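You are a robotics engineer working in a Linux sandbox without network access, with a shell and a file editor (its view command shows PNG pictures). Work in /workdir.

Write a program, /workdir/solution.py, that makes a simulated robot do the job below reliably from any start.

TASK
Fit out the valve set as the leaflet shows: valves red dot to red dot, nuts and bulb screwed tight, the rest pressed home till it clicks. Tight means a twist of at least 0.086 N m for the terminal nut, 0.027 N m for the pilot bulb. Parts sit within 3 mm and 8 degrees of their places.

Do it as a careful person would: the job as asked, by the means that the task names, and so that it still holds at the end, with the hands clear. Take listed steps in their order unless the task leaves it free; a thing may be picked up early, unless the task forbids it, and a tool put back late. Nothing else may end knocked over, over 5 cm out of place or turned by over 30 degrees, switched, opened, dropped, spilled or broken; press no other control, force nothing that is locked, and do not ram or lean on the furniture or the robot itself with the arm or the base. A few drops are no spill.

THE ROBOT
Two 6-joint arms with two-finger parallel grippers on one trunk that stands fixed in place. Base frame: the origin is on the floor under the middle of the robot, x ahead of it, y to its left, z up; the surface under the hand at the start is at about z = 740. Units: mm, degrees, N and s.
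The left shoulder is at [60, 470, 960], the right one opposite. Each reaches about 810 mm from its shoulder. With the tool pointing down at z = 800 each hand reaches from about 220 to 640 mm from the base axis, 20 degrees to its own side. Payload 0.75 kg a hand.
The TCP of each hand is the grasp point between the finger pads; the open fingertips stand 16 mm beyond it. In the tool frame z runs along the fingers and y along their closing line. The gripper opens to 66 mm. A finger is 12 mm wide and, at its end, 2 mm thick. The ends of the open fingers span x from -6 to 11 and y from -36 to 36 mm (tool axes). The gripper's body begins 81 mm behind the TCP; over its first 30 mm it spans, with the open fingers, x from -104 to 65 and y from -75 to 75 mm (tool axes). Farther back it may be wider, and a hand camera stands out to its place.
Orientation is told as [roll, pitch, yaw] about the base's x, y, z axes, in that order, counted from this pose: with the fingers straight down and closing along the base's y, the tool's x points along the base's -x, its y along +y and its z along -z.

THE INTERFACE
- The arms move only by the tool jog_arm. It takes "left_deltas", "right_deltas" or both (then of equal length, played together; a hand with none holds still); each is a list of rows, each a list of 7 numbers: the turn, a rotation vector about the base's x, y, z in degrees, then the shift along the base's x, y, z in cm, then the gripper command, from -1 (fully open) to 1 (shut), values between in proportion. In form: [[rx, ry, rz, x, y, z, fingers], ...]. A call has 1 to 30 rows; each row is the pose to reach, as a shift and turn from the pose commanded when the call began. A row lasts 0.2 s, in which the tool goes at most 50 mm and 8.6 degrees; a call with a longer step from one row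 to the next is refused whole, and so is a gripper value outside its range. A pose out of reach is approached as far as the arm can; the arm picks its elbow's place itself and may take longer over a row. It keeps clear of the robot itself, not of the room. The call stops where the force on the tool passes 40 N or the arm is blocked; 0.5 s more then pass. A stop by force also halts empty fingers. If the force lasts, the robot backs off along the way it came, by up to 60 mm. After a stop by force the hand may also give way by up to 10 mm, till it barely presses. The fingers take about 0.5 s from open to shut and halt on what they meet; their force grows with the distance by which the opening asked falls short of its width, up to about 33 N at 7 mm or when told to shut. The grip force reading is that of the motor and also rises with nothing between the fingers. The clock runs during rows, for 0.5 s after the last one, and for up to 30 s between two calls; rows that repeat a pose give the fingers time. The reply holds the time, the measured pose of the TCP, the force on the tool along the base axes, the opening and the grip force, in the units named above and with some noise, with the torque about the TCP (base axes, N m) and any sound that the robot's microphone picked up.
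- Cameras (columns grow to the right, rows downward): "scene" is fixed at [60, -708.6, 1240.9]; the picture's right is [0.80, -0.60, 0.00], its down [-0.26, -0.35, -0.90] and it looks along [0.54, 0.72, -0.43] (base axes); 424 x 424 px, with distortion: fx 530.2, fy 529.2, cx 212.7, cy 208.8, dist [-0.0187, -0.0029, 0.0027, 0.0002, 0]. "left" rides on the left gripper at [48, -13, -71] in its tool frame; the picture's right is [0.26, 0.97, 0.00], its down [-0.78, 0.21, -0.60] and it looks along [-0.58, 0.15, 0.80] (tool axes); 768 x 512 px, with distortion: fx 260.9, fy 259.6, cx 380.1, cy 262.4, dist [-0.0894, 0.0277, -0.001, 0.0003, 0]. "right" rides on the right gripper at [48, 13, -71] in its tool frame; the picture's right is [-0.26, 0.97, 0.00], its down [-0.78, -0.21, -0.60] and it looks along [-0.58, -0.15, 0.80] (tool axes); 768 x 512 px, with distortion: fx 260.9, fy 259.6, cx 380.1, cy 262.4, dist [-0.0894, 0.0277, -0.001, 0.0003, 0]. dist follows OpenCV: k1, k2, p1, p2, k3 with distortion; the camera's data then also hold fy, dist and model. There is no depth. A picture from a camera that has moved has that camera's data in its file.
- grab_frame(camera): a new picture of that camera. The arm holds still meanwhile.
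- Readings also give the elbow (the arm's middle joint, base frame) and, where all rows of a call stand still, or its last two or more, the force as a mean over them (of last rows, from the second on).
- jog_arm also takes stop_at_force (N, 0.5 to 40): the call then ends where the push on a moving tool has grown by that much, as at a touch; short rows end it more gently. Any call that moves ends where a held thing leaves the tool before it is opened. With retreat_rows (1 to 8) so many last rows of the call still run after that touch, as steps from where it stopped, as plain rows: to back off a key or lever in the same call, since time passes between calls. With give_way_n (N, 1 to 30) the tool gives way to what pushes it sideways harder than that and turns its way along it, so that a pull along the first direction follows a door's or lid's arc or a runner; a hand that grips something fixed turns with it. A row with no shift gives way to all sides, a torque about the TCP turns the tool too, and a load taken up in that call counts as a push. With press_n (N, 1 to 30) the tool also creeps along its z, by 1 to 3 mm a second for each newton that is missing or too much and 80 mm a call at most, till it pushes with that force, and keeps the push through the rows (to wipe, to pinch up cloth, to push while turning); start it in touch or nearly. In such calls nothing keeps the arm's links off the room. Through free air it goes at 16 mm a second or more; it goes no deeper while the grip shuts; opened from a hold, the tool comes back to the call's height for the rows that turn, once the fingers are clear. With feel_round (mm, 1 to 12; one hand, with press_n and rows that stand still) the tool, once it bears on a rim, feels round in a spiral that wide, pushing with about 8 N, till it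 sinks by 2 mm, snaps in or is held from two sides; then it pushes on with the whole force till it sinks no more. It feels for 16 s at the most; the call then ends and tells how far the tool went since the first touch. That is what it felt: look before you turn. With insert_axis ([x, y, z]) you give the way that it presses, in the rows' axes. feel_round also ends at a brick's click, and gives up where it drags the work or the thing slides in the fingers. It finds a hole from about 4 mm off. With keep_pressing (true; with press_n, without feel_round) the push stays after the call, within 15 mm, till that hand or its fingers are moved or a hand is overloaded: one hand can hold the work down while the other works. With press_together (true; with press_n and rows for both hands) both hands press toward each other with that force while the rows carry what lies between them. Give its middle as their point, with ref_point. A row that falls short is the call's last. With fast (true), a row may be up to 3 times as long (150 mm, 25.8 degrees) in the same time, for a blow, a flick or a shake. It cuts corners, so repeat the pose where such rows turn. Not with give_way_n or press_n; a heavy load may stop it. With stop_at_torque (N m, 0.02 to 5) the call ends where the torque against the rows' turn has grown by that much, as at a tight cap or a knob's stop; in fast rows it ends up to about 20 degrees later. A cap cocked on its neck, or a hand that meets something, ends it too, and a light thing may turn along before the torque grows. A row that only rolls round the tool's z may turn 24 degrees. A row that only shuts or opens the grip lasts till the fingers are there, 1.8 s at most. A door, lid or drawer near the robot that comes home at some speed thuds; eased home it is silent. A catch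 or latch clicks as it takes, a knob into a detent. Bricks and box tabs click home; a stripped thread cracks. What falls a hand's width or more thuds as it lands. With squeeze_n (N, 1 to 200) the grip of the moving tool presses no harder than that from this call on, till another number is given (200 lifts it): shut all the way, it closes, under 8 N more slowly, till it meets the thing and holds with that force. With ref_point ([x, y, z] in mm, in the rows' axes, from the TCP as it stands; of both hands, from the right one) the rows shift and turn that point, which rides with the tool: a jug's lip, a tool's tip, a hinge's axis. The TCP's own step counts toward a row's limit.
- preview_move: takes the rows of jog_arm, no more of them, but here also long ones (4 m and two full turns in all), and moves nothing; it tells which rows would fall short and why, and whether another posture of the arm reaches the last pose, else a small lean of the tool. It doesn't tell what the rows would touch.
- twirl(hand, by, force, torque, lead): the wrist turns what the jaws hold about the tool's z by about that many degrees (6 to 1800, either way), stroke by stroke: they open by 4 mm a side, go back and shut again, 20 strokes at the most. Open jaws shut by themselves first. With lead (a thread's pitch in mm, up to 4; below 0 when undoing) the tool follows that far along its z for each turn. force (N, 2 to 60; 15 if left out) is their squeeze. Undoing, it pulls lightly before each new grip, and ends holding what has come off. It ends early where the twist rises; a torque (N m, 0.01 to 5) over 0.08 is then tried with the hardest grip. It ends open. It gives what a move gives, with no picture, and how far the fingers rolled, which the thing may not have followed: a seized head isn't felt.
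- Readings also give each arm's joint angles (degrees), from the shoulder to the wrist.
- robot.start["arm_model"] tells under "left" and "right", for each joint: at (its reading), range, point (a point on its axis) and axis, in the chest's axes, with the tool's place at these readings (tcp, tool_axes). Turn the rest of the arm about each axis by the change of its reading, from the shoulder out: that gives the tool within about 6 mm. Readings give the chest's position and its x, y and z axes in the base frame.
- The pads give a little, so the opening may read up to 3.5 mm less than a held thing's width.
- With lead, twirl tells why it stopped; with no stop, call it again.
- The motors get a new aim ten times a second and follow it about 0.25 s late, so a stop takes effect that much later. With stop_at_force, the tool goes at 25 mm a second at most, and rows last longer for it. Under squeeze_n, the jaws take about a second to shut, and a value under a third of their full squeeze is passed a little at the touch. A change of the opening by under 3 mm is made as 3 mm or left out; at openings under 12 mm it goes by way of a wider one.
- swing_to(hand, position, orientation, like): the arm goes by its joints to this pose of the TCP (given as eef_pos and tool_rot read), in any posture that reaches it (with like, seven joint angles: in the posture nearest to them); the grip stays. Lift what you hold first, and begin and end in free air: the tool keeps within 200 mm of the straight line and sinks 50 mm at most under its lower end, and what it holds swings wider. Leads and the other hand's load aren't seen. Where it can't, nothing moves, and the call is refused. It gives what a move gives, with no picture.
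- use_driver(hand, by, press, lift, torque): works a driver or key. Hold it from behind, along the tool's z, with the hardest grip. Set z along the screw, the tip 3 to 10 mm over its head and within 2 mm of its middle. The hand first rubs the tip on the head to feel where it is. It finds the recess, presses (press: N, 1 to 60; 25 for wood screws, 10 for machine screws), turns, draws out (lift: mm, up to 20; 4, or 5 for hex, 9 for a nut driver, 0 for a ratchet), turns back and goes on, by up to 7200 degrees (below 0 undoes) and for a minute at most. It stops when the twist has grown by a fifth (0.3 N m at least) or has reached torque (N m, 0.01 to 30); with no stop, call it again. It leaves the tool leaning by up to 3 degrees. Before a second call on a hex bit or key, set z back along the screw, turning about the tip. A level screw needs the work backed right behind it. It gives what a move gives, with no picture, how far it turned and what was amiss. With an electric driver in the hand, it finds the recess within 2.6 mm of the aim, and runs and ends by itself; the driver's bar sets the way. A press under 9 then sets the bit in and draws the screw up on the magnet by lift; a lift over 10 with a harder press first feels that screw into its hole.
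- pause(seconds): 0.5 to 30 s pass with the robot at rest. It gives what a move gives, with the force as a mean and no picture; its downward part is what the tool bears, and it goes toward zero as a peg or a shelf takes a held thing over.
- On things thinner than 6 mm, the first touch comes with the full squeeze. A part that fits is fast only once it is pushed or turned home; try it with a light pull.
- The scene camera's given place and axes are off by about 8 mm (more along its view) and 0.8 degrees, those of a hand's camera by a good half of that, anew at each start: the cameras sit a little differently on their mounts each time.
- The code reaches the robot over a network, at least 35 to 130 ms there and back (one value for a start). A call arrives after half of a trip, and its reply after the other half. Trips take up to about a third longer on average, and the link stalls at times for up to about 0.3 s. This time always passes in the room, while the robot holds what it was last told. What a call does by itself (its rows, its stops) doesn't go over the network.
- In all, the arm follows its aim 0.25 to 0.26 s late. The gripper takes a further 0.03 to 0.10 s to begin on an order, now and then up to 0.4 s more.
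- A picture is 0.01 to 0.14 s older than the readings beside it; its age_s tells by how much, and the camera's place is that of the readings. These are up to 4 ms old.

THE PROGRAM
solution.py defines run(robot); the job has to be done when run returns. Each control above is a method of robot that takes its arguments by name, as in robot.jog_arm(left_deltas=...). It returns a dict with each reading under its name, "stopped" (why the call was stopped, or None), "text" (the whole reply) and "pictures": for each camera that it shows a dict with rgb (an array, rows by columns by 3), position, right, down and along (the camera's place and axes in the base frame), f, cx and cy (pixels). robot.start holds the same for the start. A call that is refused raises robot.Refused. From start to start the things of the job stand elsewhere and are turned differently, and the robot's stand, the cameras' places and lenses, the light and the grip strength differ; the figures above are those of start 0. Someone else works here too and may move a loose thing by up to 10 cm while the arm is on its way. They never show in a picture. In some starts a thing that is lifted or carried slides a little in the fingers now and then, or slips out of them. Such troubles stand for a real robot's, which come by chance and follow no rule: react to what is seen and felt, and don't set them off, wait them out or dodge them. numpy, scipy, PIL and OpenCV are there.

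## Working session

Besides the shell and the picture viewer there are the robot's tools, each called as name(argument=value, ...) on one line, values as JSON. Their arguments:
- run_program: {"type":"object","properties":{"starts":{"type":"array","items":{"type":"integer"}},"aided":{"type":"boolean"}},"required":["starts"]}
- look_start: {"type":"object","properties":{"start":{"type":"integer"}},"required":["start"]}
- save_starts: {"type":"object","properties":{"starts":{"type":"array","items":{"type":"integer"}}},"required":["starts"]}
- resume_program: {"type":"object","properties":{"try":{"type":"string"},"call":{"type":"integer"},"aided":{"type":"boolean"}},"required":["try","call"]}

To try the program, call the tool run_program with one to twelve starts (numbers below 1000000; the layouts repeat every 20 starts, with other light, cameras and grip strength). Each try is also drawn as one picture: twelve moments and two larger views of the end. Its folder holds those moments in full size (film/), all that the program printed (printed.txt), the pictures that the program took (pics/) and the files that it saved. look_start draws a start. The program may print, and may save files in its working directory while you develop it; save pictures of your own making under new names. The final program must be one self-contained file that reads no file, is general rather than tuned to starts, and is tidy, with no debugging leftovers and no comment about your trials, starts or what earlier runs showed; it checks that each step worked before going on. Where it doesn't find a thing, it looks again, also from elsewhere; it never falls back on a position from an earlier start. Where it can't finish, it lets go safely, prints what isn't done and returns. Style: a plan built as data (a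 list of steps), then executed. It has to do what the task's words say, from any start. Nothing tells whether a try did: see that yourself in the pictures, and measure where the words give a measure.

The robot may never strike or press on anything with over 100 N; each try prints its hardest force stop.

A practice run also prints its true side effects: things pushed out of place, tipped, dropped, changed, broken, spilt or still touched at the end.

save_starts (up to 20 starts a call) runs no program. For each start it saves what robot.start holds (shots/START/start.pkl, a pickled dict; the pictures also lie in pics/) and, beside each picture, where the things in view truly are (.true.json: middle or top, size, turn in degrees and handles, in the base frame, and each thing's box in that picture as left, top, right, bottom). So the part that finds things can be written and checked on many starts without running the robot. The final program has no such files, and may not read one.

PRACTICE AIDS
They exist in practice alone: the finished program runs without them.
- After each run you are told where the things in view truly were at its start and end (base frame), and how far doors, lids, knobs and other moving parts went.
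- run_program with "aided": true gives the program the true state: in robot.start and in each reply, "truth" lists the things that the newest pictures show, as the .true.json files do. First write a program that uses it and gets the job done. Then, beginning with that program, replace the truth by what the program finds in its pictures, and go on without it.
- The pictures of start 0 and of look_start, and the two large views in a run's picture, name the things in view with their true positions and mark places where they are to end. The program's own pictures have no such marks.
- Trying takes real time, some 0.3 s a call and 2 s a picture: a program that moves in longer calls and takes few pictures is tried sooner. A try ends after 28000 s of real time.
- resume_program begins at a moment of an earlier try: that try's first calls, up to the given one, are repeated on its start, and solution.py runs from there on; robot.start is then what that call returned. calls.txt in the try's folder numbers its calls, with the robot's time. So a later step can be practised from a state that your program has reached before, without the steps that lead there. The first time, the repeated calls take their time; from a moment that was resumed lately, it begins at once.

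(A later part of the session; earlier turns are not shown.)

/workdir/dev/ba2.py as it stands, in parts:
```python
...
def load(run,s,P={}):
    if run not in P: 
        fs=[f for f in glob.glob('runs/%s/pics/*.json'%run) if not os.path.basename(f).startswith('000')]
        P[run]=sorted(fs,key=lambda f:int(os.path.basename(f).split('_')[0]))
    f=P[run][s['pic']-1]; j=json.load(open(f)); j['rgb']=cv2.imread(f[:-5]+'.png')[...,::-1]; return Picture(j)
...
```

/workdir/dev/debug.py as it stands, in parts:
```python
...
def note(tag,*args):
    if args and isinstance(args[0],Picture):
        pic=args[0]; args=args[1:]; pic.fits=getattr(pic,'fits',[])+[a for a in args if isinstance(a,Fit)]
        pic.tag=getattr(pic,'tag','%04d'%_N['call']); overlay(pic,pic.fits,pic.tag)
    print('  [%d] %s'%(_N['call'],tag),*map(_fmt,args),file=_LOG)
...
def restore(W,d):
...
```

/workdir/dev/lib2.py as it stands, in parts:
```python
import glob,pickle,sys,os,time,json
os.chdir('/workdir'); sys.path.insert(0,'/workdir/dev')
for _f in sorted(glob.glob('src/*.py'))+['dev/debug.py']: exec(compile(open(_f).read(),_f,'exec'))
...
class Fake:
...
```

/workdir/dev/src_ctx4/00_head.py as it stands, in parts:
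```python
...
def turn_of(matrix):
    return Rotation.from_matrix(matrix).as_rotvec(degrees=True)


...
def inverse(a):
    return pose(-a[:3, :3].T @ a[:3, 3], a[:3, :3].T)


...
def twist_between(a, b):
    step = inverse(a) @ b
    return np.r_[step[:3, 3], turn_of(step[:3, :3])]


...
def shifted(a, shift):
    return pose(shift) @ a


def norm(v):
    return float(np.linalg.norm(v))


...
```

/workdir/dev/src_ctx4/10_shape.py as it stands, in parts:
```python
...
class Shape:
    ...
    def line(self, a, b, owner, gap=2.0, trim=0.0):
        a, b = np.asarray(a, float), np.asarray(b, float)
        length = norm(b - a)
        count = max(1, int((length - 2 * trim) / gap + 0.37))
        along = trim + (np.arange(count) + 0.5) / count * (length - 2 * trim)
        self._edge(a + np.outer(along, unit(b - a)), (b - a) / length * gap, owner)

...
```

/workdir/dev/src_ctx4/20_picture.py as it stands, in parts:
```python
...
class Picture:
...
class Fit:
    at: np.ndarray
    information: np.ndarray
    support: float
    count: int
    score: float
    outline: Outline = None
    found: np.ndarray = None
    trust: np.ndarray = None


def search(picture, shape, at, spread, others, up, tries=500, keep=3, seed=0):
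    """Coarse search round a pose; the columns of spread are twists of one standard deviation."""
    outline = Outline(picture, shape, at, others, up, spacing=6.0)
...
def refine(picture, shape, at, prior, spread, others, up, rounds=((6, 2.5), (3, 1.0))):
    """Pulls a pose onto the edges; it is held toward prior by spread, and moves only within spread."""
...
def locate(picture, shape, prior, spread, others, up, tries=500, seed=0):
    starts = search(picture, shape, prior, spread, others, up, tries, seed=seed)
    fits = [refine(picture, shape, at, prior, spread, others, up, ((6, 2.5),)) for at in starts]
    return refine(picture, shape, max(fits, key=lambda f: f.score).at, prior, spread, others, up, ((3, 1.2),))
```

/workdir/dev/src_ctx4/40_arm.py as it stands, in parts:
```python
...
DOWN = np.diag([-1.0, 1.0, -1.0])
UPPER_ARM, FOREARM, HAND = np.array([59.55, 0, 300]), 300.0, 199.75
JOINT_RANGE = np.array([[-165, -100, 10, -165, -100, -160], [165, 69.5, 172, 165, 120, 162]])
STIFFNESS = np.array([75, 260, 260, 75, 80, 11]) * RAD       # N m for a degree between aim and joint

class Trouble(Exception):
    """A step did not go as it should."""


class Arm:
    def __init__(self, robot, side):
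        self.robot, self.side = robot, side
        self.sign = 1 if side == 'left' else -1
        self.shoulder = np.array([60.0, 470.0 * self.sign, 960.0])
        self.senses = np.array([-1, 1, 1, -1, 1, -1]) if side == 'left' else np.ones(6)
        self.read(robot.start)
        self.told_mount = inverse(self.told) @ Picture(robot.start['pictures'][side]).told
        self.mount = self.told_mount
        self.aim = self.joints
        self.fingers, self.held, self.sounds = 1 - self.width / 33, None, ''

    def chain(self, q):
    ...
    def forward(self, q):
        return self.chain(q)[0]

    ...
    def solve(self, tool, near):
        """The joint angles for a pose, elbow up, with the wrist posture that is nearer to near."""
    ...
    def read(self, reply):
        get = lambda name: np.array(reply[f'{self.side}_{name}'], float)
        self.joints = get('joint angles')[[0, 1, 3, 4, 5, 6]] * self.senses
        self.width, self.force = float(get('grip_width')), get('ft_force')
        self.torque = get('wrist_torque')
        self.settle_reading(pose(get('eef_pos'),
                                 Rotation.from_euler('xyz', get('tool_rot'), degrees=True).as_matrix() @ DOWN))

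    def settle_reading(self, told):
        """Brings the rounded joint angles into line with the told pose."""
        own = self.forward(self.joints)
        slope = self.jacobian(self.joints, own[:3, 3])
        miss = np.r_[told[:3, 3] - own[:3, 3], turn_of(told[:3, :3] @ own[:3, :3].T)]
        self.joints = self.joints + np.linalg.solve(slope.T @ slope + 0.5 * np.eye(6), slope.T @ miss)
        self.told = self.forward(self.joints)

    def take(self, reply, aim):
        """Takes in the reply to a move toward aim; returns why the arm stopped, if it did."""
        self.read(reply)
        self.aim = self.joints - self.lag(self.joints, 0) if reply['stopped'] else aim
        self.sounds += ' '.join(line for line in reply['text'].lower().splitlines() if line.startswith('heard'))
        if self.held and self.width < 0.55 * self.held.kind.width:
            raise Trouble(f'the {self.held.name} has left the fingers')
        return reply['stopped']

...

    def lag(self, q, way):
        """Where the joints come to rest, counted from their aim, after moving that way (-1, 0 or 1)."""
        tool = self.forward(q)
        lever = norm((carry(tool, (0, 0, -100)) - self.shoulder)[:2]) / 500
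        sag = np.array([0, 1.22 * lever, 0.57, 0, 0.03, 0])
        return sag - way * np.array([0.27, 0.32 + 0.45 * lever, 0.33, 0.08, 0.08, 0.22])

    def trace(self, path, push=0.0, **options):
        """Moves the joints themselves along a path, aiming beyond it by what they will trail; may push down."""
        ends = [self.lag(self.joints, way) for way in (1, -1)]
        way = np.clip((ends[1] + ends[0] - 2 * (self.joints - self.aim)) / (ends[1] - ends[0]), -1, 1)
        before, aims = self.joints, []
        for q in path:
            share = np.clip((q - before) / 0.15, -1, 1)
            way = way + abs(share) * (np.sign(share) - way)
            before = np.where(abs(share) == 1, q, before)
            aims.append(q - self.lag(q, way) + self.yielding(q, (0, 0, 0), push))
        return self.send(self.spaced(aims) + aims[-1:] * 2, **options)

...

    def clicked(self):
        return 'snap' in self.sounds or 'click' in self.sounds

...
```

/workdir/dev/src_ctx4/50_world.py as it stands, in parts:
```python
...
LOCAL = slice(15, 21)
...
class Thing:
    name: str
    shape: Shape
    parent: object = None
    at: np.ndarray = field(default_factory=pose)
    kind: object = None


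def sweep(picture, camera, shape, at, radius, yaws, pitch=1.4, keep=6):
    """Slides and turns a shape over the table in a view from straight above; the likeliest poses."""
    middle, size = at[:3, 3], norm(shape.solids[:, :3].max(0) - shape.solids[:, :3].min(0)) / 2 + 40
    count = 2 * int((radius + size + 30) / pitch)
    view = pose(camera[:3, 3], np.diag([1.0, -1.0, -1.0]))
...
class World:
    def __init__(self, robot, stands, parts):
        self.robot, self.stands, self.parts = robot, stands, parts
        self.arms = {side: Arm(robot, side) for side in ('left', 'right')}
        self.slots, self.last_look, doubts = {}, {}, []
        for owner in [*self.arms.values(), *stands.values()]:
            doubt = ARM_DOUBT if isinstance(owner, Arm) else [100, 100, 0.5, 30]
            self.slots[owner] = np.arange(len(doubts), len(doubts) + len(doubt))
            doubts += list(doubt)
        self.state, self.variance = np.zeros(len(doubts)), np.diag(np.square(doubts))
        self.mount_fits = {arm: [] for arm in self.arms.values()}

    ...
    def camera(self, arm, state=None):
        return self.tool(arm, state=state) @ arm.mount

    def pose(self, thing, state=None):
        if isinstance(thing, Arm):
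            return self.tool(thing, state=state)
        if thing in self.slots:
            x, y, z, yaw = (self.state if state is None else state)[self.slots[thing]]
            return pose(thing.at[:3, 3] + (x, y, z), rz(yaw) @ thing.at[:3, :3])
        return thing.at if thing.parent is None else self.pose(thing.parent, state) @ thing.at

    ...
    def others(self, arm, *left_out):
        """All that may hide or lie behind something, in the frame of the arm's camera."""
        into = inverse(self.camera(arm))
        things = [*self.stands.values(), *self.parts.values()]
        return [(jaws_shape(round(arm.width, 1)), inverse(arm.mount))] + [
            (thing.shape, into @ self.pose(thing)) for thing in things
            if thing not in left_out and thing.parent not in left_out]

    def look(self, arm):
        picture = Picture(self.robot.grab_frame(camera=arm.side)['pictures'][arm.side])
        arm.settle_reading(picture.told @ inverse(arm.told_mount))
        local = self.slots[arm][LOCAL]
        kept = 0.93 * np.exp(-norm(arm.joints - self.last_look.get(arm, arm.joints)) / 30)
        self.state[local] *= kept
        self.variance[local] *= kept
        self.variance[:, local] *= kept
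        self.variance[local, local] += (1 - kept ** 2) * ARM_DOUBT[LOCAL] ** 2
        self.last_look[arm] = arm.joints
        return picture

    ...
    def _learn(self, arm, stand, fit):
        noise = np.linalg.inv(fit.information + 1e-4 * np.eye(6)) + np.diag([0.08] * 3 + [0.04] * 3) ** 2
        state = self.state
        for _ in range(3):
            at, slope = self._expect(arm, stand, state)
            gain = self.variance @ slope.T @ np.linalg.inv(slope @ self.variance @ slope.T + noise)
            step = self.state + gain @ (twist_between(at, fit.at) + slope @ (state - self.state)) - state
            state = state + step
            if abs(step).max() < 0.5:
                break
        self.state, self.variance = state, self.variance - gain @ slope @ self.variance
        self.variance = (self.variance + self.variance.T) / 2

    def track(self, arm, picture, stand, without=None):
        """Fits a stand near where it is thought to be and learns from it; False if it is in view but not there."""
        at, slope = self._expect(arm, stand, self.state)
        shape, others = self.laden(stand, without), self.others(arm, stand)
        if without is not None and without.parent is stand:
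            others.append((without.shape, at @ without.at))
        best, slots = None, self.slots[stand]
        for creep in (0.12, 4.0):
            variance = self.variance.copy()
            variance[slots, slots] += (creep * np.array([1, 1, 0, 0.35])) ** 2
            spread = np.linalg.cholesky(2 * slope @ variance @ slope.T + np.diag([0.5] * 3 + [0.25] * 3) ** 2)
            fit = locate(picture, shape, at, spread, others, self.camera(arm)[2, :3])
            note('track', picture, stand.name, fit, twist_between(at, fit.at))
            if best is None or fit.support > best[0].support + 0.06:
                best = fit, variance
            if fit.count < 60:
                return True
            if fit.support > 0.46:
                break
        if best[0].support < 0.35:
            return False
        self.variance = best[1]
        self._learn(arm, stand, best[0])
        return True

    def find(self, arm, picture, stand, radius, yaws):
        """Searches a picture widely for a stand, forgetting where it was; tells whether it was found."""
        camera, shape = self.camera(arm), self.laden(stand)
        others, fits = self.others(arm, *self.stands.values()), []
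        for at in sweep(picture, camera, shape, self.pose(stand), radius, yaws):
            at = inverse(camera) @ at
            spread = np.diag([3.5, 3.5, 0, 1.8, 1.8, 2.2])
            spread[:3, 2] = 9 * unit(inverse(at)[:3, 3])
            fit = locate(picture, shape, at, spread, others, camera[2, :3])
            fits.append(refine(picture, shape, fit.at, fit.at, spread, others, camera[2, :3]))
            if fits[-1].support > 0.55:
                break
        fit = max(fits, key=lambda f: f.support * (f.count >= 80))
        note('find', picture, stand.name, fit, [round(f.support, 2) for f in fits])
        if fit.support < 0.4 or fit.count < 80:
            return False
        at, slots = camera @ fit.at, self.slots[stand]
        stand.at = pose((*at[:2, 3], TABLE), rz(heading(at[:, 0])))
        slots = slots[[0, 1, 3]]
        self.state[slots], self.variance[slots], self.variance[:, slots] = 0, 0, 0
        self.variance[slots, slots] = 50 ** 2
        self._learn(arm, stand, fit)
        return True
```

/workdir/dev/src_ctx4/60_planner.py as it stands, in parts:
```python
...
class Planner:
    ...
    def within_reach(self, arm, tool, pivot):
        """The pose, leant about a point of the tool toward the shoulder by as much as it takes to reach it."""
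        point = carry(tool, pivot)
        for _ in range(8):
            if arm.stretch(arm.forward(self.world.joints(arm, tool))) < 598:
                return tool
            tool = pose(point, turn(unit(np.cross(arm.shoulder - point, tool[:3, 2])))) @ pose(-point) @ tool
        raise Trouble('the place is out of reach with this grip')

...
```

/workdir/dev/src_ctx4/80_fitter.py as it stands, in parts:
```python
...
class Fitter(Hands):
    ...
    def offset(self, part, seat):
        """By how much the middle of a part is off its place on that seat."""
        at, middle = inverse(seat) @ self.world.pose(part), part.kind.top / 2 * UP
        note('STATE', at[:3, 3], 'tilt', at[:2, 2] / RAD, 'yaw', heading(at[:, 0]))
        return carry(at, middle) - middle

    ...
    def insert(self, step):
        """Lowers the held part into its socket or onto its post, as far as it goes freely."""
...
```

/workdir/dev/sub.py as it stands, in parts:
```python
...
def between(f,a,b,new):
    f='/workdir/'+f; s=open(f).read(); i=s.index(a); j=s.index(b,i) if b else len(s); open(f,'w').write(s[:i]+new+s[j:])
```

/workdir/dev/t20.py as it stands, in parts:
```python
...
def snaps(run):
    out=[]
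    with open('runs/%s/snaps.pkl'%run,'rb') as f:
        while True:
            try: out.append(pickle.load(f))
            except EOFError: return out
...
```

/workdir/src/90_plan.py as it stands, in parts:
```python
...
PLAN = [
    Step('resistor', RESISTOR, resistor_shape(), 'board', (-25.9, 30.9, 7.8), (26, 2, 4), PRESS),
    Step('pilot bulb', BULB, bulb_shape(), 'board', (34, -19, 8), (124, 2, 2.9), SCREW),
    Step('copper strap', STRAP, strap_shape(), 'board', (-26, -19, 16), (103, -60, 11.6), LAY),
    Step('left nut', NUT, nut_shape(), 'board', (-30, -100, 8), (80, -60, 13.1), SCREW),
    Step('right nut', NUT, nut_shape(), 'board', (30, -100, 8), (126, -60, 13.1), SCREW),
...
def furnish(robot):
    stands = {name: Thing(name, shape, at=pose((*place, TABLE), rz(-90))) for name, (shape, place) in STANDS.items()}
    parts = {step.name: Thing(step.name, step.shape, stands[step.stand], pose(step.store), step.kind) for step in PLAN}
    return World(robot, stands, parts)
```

```bash
cd /workdir; cp -r src dev/src_ctx5; python - <<'EOF'
import sys; sys.path.insert(0,'/workdir/dev'); from sub import *
A='src/40_arm.py'
sub(A,'''    """A step did not go as it should."""
''','''    """A step did not go as it should."""


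class BadGrip(Trouble):
    """The part cannot be fitted the way it is held."""
''')
sub(A,'''        self.told_mount = inverse(self.told) @ Picture(robot.start['pictures'][side]).told
        self.mount = self.told_mount
        self.aim = self.joints
        self.fingers, self.held, self.sounds = 1 - self.width / 33, None, \'\'
''','''        seen = inverse(self.told) @ Picture(robot.start['pictures'][side]).told
        self.mount = self.told_mount = pose(CAMERA * [1, self.sign, 1], seen[:3, :3])
        self.aim, self.offsets = self.joints, []
        self.fingers, self.held, self.sounds = 1 - self.width / 33, None, \'\'
''')
sub(A,'''UPPER_ARM, FOREARM, HAND = np.array([59.55, 0, 300]), 300.0, 199.75
''','''UPPER_ARM, FOREARM, HAND = np.array([59.55, 0, 300]), 300.0, 199.75
CAMERA = np.array([48.1, -12.7, -70.8])                      # on the left gripper, in the tool's frame
''')
between(A,'''    def take(self, reply, aim):''','''    def lag(self''','''    def take_picture(self):
        """A picture tells the arm's pose more finely than a reply does, but with a steady offset."""
        picture = Picture(self.robot.grab_frame(camera=self.side)['pictures'][self.side])
        tool = picture.told @ inverse(self.told_mount)
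        self.offsets.append((self.told - tool)[:3, 3])
        self.settle_reading(shifted(tool, np.median(self.offsets, axis=0)))
        return picture

    def order(self, control, aim, **arguments):
        """Gives an order that ends at aim and takes in the reply; returns why the arm stopped, if it did."""
        try:
            reply = control(**arguments)
        except self.robot.Refused as refusal:
            raise Trouble(f'the {self.side} arm refused a move: {refusal}') from refusal
        self.read(reply)
        self.aim = self.joints - self.lag(self.joints, 0) if reply['stopped'] else aim
        self.sounds += ' '.join(line for line in reply['text'].lower().splitlines() if line.startswith('heard'))
        if self.held and self.width < 0.55 * self.held.kind.width:
            part, self.held = self.held, None
            raise Trouble(f'the {part.name} has left the fingers')
        return reply['stopped']

    def send(self, aims, **options):
        """Plays one row for each set of joint aims; returns why the arm stopped, if it did."""
        for first in range(0, len(aims), 30):
            start, rows = self.forward(self.aim), []
            for aim in aims[first:first + 30]:
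                tool = self.forward(aim)
                rows.append([*turn_of(tool[:3, :3] @ start[:3, :3].T).tolist(),
                             *((tool - start)[:3, 3] / 10).tolist(), float(self.fingers)])
            stopped = self.order(self.robot.jog_arm, aim, **{self.side + '_deltas': rows}, **options)
            if stopped:
                return stopped

    def swing(self, q):
        """Goes by the joints, which also makes the aim known exactly; where that is refused, goes by rows."""
        aim = q - self.lag(q, np.sign(q - self.joints) * (abs(q - self.joints) > 2))
        tool = self.forward(aim)
        angles = Rotation.from_matrix(tool[:3, :3] @ DOWN).as_euler('xyz', degrees=True)
        try:
            return self.order(self.robot.swing_to, aim, hand=self.side, position=tool[:3, 3].tolist(),
                              orientation=angles.tolist(), like=np.insert(aim * self.senses, 2, 0).tolist())
        except Trouble as trouble:
            if not trouble.__cause__:
                raise
        return self.trace(np.linspace(self.joints, q, 2 + int(abs(q - self.joints).max() / 4))[1:])

''')
sub(A,'def trace(self, path, push=0.0, **options):','def trace(self, path, push=0.0, rest=2):')
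sub(A,'aims[-1:] * 2, **options)','aims[-1:] * rest)')
sub(A,'''    def clicked(self):''','''    def twist_about(self, point):
        """The torque on the tool about the upright through a point, in N m."""
        return self.torque[2] + np.cross(self.told[:3, 3] - point, self.force)[2] / 1000

    def clicked(self):''')
W='src/50_world.py'
sub(W,'''    kind: object = None

''','''    kind: object = None
    home: bool = False                  # clicked in or screwed tight
    lost: bool = False                  # not where it is thought to be
    searches: int = 0
    mirages: list = field(default_factory=list)     # places where it seemed to be, but was not

''')
sub(W,'''        picture = Picture(self.robot.grab_frame(camera=arm.side)['pictures'][arm.side])
        arm.settle_reading(picture.told @ inverse(arm.told_mount))
        local = self.slots[arm][LOCAL]
''','''        """A new picture; the part of the arm's error that goes with its posture fades as it moves."""
        picture, local = arm.take_picture(), self.slots[arm][LOCAL]
''')
sub(W,'self.robot, self.stands, self.parts = robot, stands, parts','self.stands, self.parts = stands, parts')
between(W,'''        best, slots = None, self.slots[stand]''','''    def find(self''','''        slots, best, variances = self.slots[stand], None, []
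        for creep in (0.12, 0.6, 4.0):
            variances.append(self.variance.copy())
            variances[-1][slots, slots] += (creep * np.array([1, 1, 0, 0.35])) ** 2
        for variance in variances[::2]:
            spread = np.linalg.cholesky(2 * slope @ variance @ slope.T + np.diag([0.5] * 3 + [0.25] * 3) ** 2)
            fit = locate(picture, shape, at, spread, others, self.camera(arm)[2, :3])
            note('track', picture, stand.name, fit, twist_between(at, fit.at))
            if fit.count < 60:
                return True
            if best is None or fit.support > best.support + 0.06:
                best = fit
            if best.support > 0.46:
                break
        if best.support < 0.28:
            return False
        miss = twist_between(at, best.at)
        for self.variance in variances:
            if miss @ np.linalg.solve(slope @ self.variance @ slope.T + best.noise(), miss) < 25:
                break
            note('creep')
        self._learn(arm, stand, best)
        return True

''')
sub(W,'''        noise = np.linalg.inv(fit.information + 1e-4 * np.eye(6)) + np.diag([0.08] * 3 + [0.04] * 3) ** 2
        state = self.state
''','''        state, noise = self.state, fit.noise()
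''')
sub('src/20_picture.py','''    trust: np.ndarray = None
''','''    trust: np.ndarray = None

    def noise(self):
        return np.linalg.inv(self.information + 1e-4 * np.eye(6)) + np.diag([0.08] * 3 + [0.04] * 3) ** 2
''')
sub('src/60_planner.py',"raise Trouble('the place is out of reach with this grip')","raise BadGrip('the place is out of reach with this grip')")
EOF
cat > dev/t25.py <<'EOF'
# supports of the other parts in the first sight: present and (pretended) absent
from ba2 import *
W=furnish(Fake()); rng=np.random.default_rng(0); R={}
for run in('014_start34','014_start22','014_start28','014_start37','014_start23'):
    S=snaps(run); seen=set()
    for s in S:
        if s['why']!='sight' or s['part'] in seen: continue
        seen.add(s['part']); restore(W,s); arm=W.arms[s['side']]; part=W.parts[s['part']]; pic=load(run,s); cam=W.camera(arm)
        for st in PLAN:
            o=W.parts[st.name]
            if o is part or o.parent is not part.parent and o.parent is W.stands['case']: continue
            gone=o.parent is W.stands['case']
            at=W.pose(W.stands[st.stand])@pose(st.store)
            if norm((at-W.pose(part))[:2,3])>140: continue
            at=inverse(cam)@at; f=refine(pic,o.shape,at,at,np.diag([1.5,1.5,.5,.5,.5,2]),W.others(arm,o),cam[2,:3])
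            if f.count>=30: R.setdefault((st.name.split()[-1],gone),[]).append((f.support,f.count))
        for st in PLAN:
            o=W.parts[st.name]
            if o.parent is not W.stands['case']: continue
            at=W.pose(W.stands[st.stand])@pose(st.store)
            if norm((at-W.pose(part))[:2,3])>140: continue
            at=inverse(cam)@at; f=refine(pic,o.shape,at,at,np.diag([1.5,1.5,.5,.5,.5,2]),W.others(arm,o),cam[2,:3])
            if f.count>=30: R.setdefault((st.name.split()[-1],True),[]).append((f.support,f.count))
for k,v in sorted(R.items()):
    v=np.array(v); print(k,len(v),'support',np.percentile(v[:,0],[0,5,50,95,100]),'count',np.percentile(v[:,1],[0,50,100]))
EOF
cd dev; time python t25.py
```

```text
('bulb', False) 5 support [0.68 0.69 0.72 0.75 0.75] count [33. 33. 33.]
('bulb', True) 1 support [0.12 0.12 0.12 0.12 0.12] count [50. 50. 50.]
('coil', False) 4 support [0.51 0.51 0.56 0.58 0.58] count [52.  58.5 70. ]
('coil', True) 7 support [0.06 0.07 0.1  0.16 0.18] count [133. 161. 225.]
('condenser', False) 20 support [0.53 0.56 0.76 0.82 0.85] count [ 34.  61. 106.]
('knob', False) 35 support [0.   0.2  0.49 0.58 0.62] count [ 33.  72. 107.]
('knob', True) 3 support [0.   0.   0.   0.01 0.01] count [54. 75. 99.]
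('nut', False) 8 support [0.61 0.62 0.65 0.67 0.68] count [68.  72.5 77. ]
('nut', True) 16 support [0.   0.   0.01 0.02 0.03] count [43. 70. 78.]
('resistor', True) 17 support [0.04 0.06 0.14 0.26 0.34] count [ 31.  56. 107.]
('strap', False) 10 support [0.46 0.46 0.54 0.65 0.67] count [ 88. 109. 124.]
('strap', True) 14 support [0.09 0.1  0.12 0.14 0.15] count [30. 49. 96.]
('valve', False) 13 support [0.29 0.36 0.53 0.64 0.65] count [ 43.  73. 141.]
('wheel', False) 29 support [0.56 0.57 0.7  0.76 0.78] count [ 43. 119. 239.]
('wheel', True) 7 support [0.   0.01 0.02 0.06 0.07] count [ 46.  76. 219.]
real	0m3.594s
user	0m3.593s
sys	0m0.116s
```

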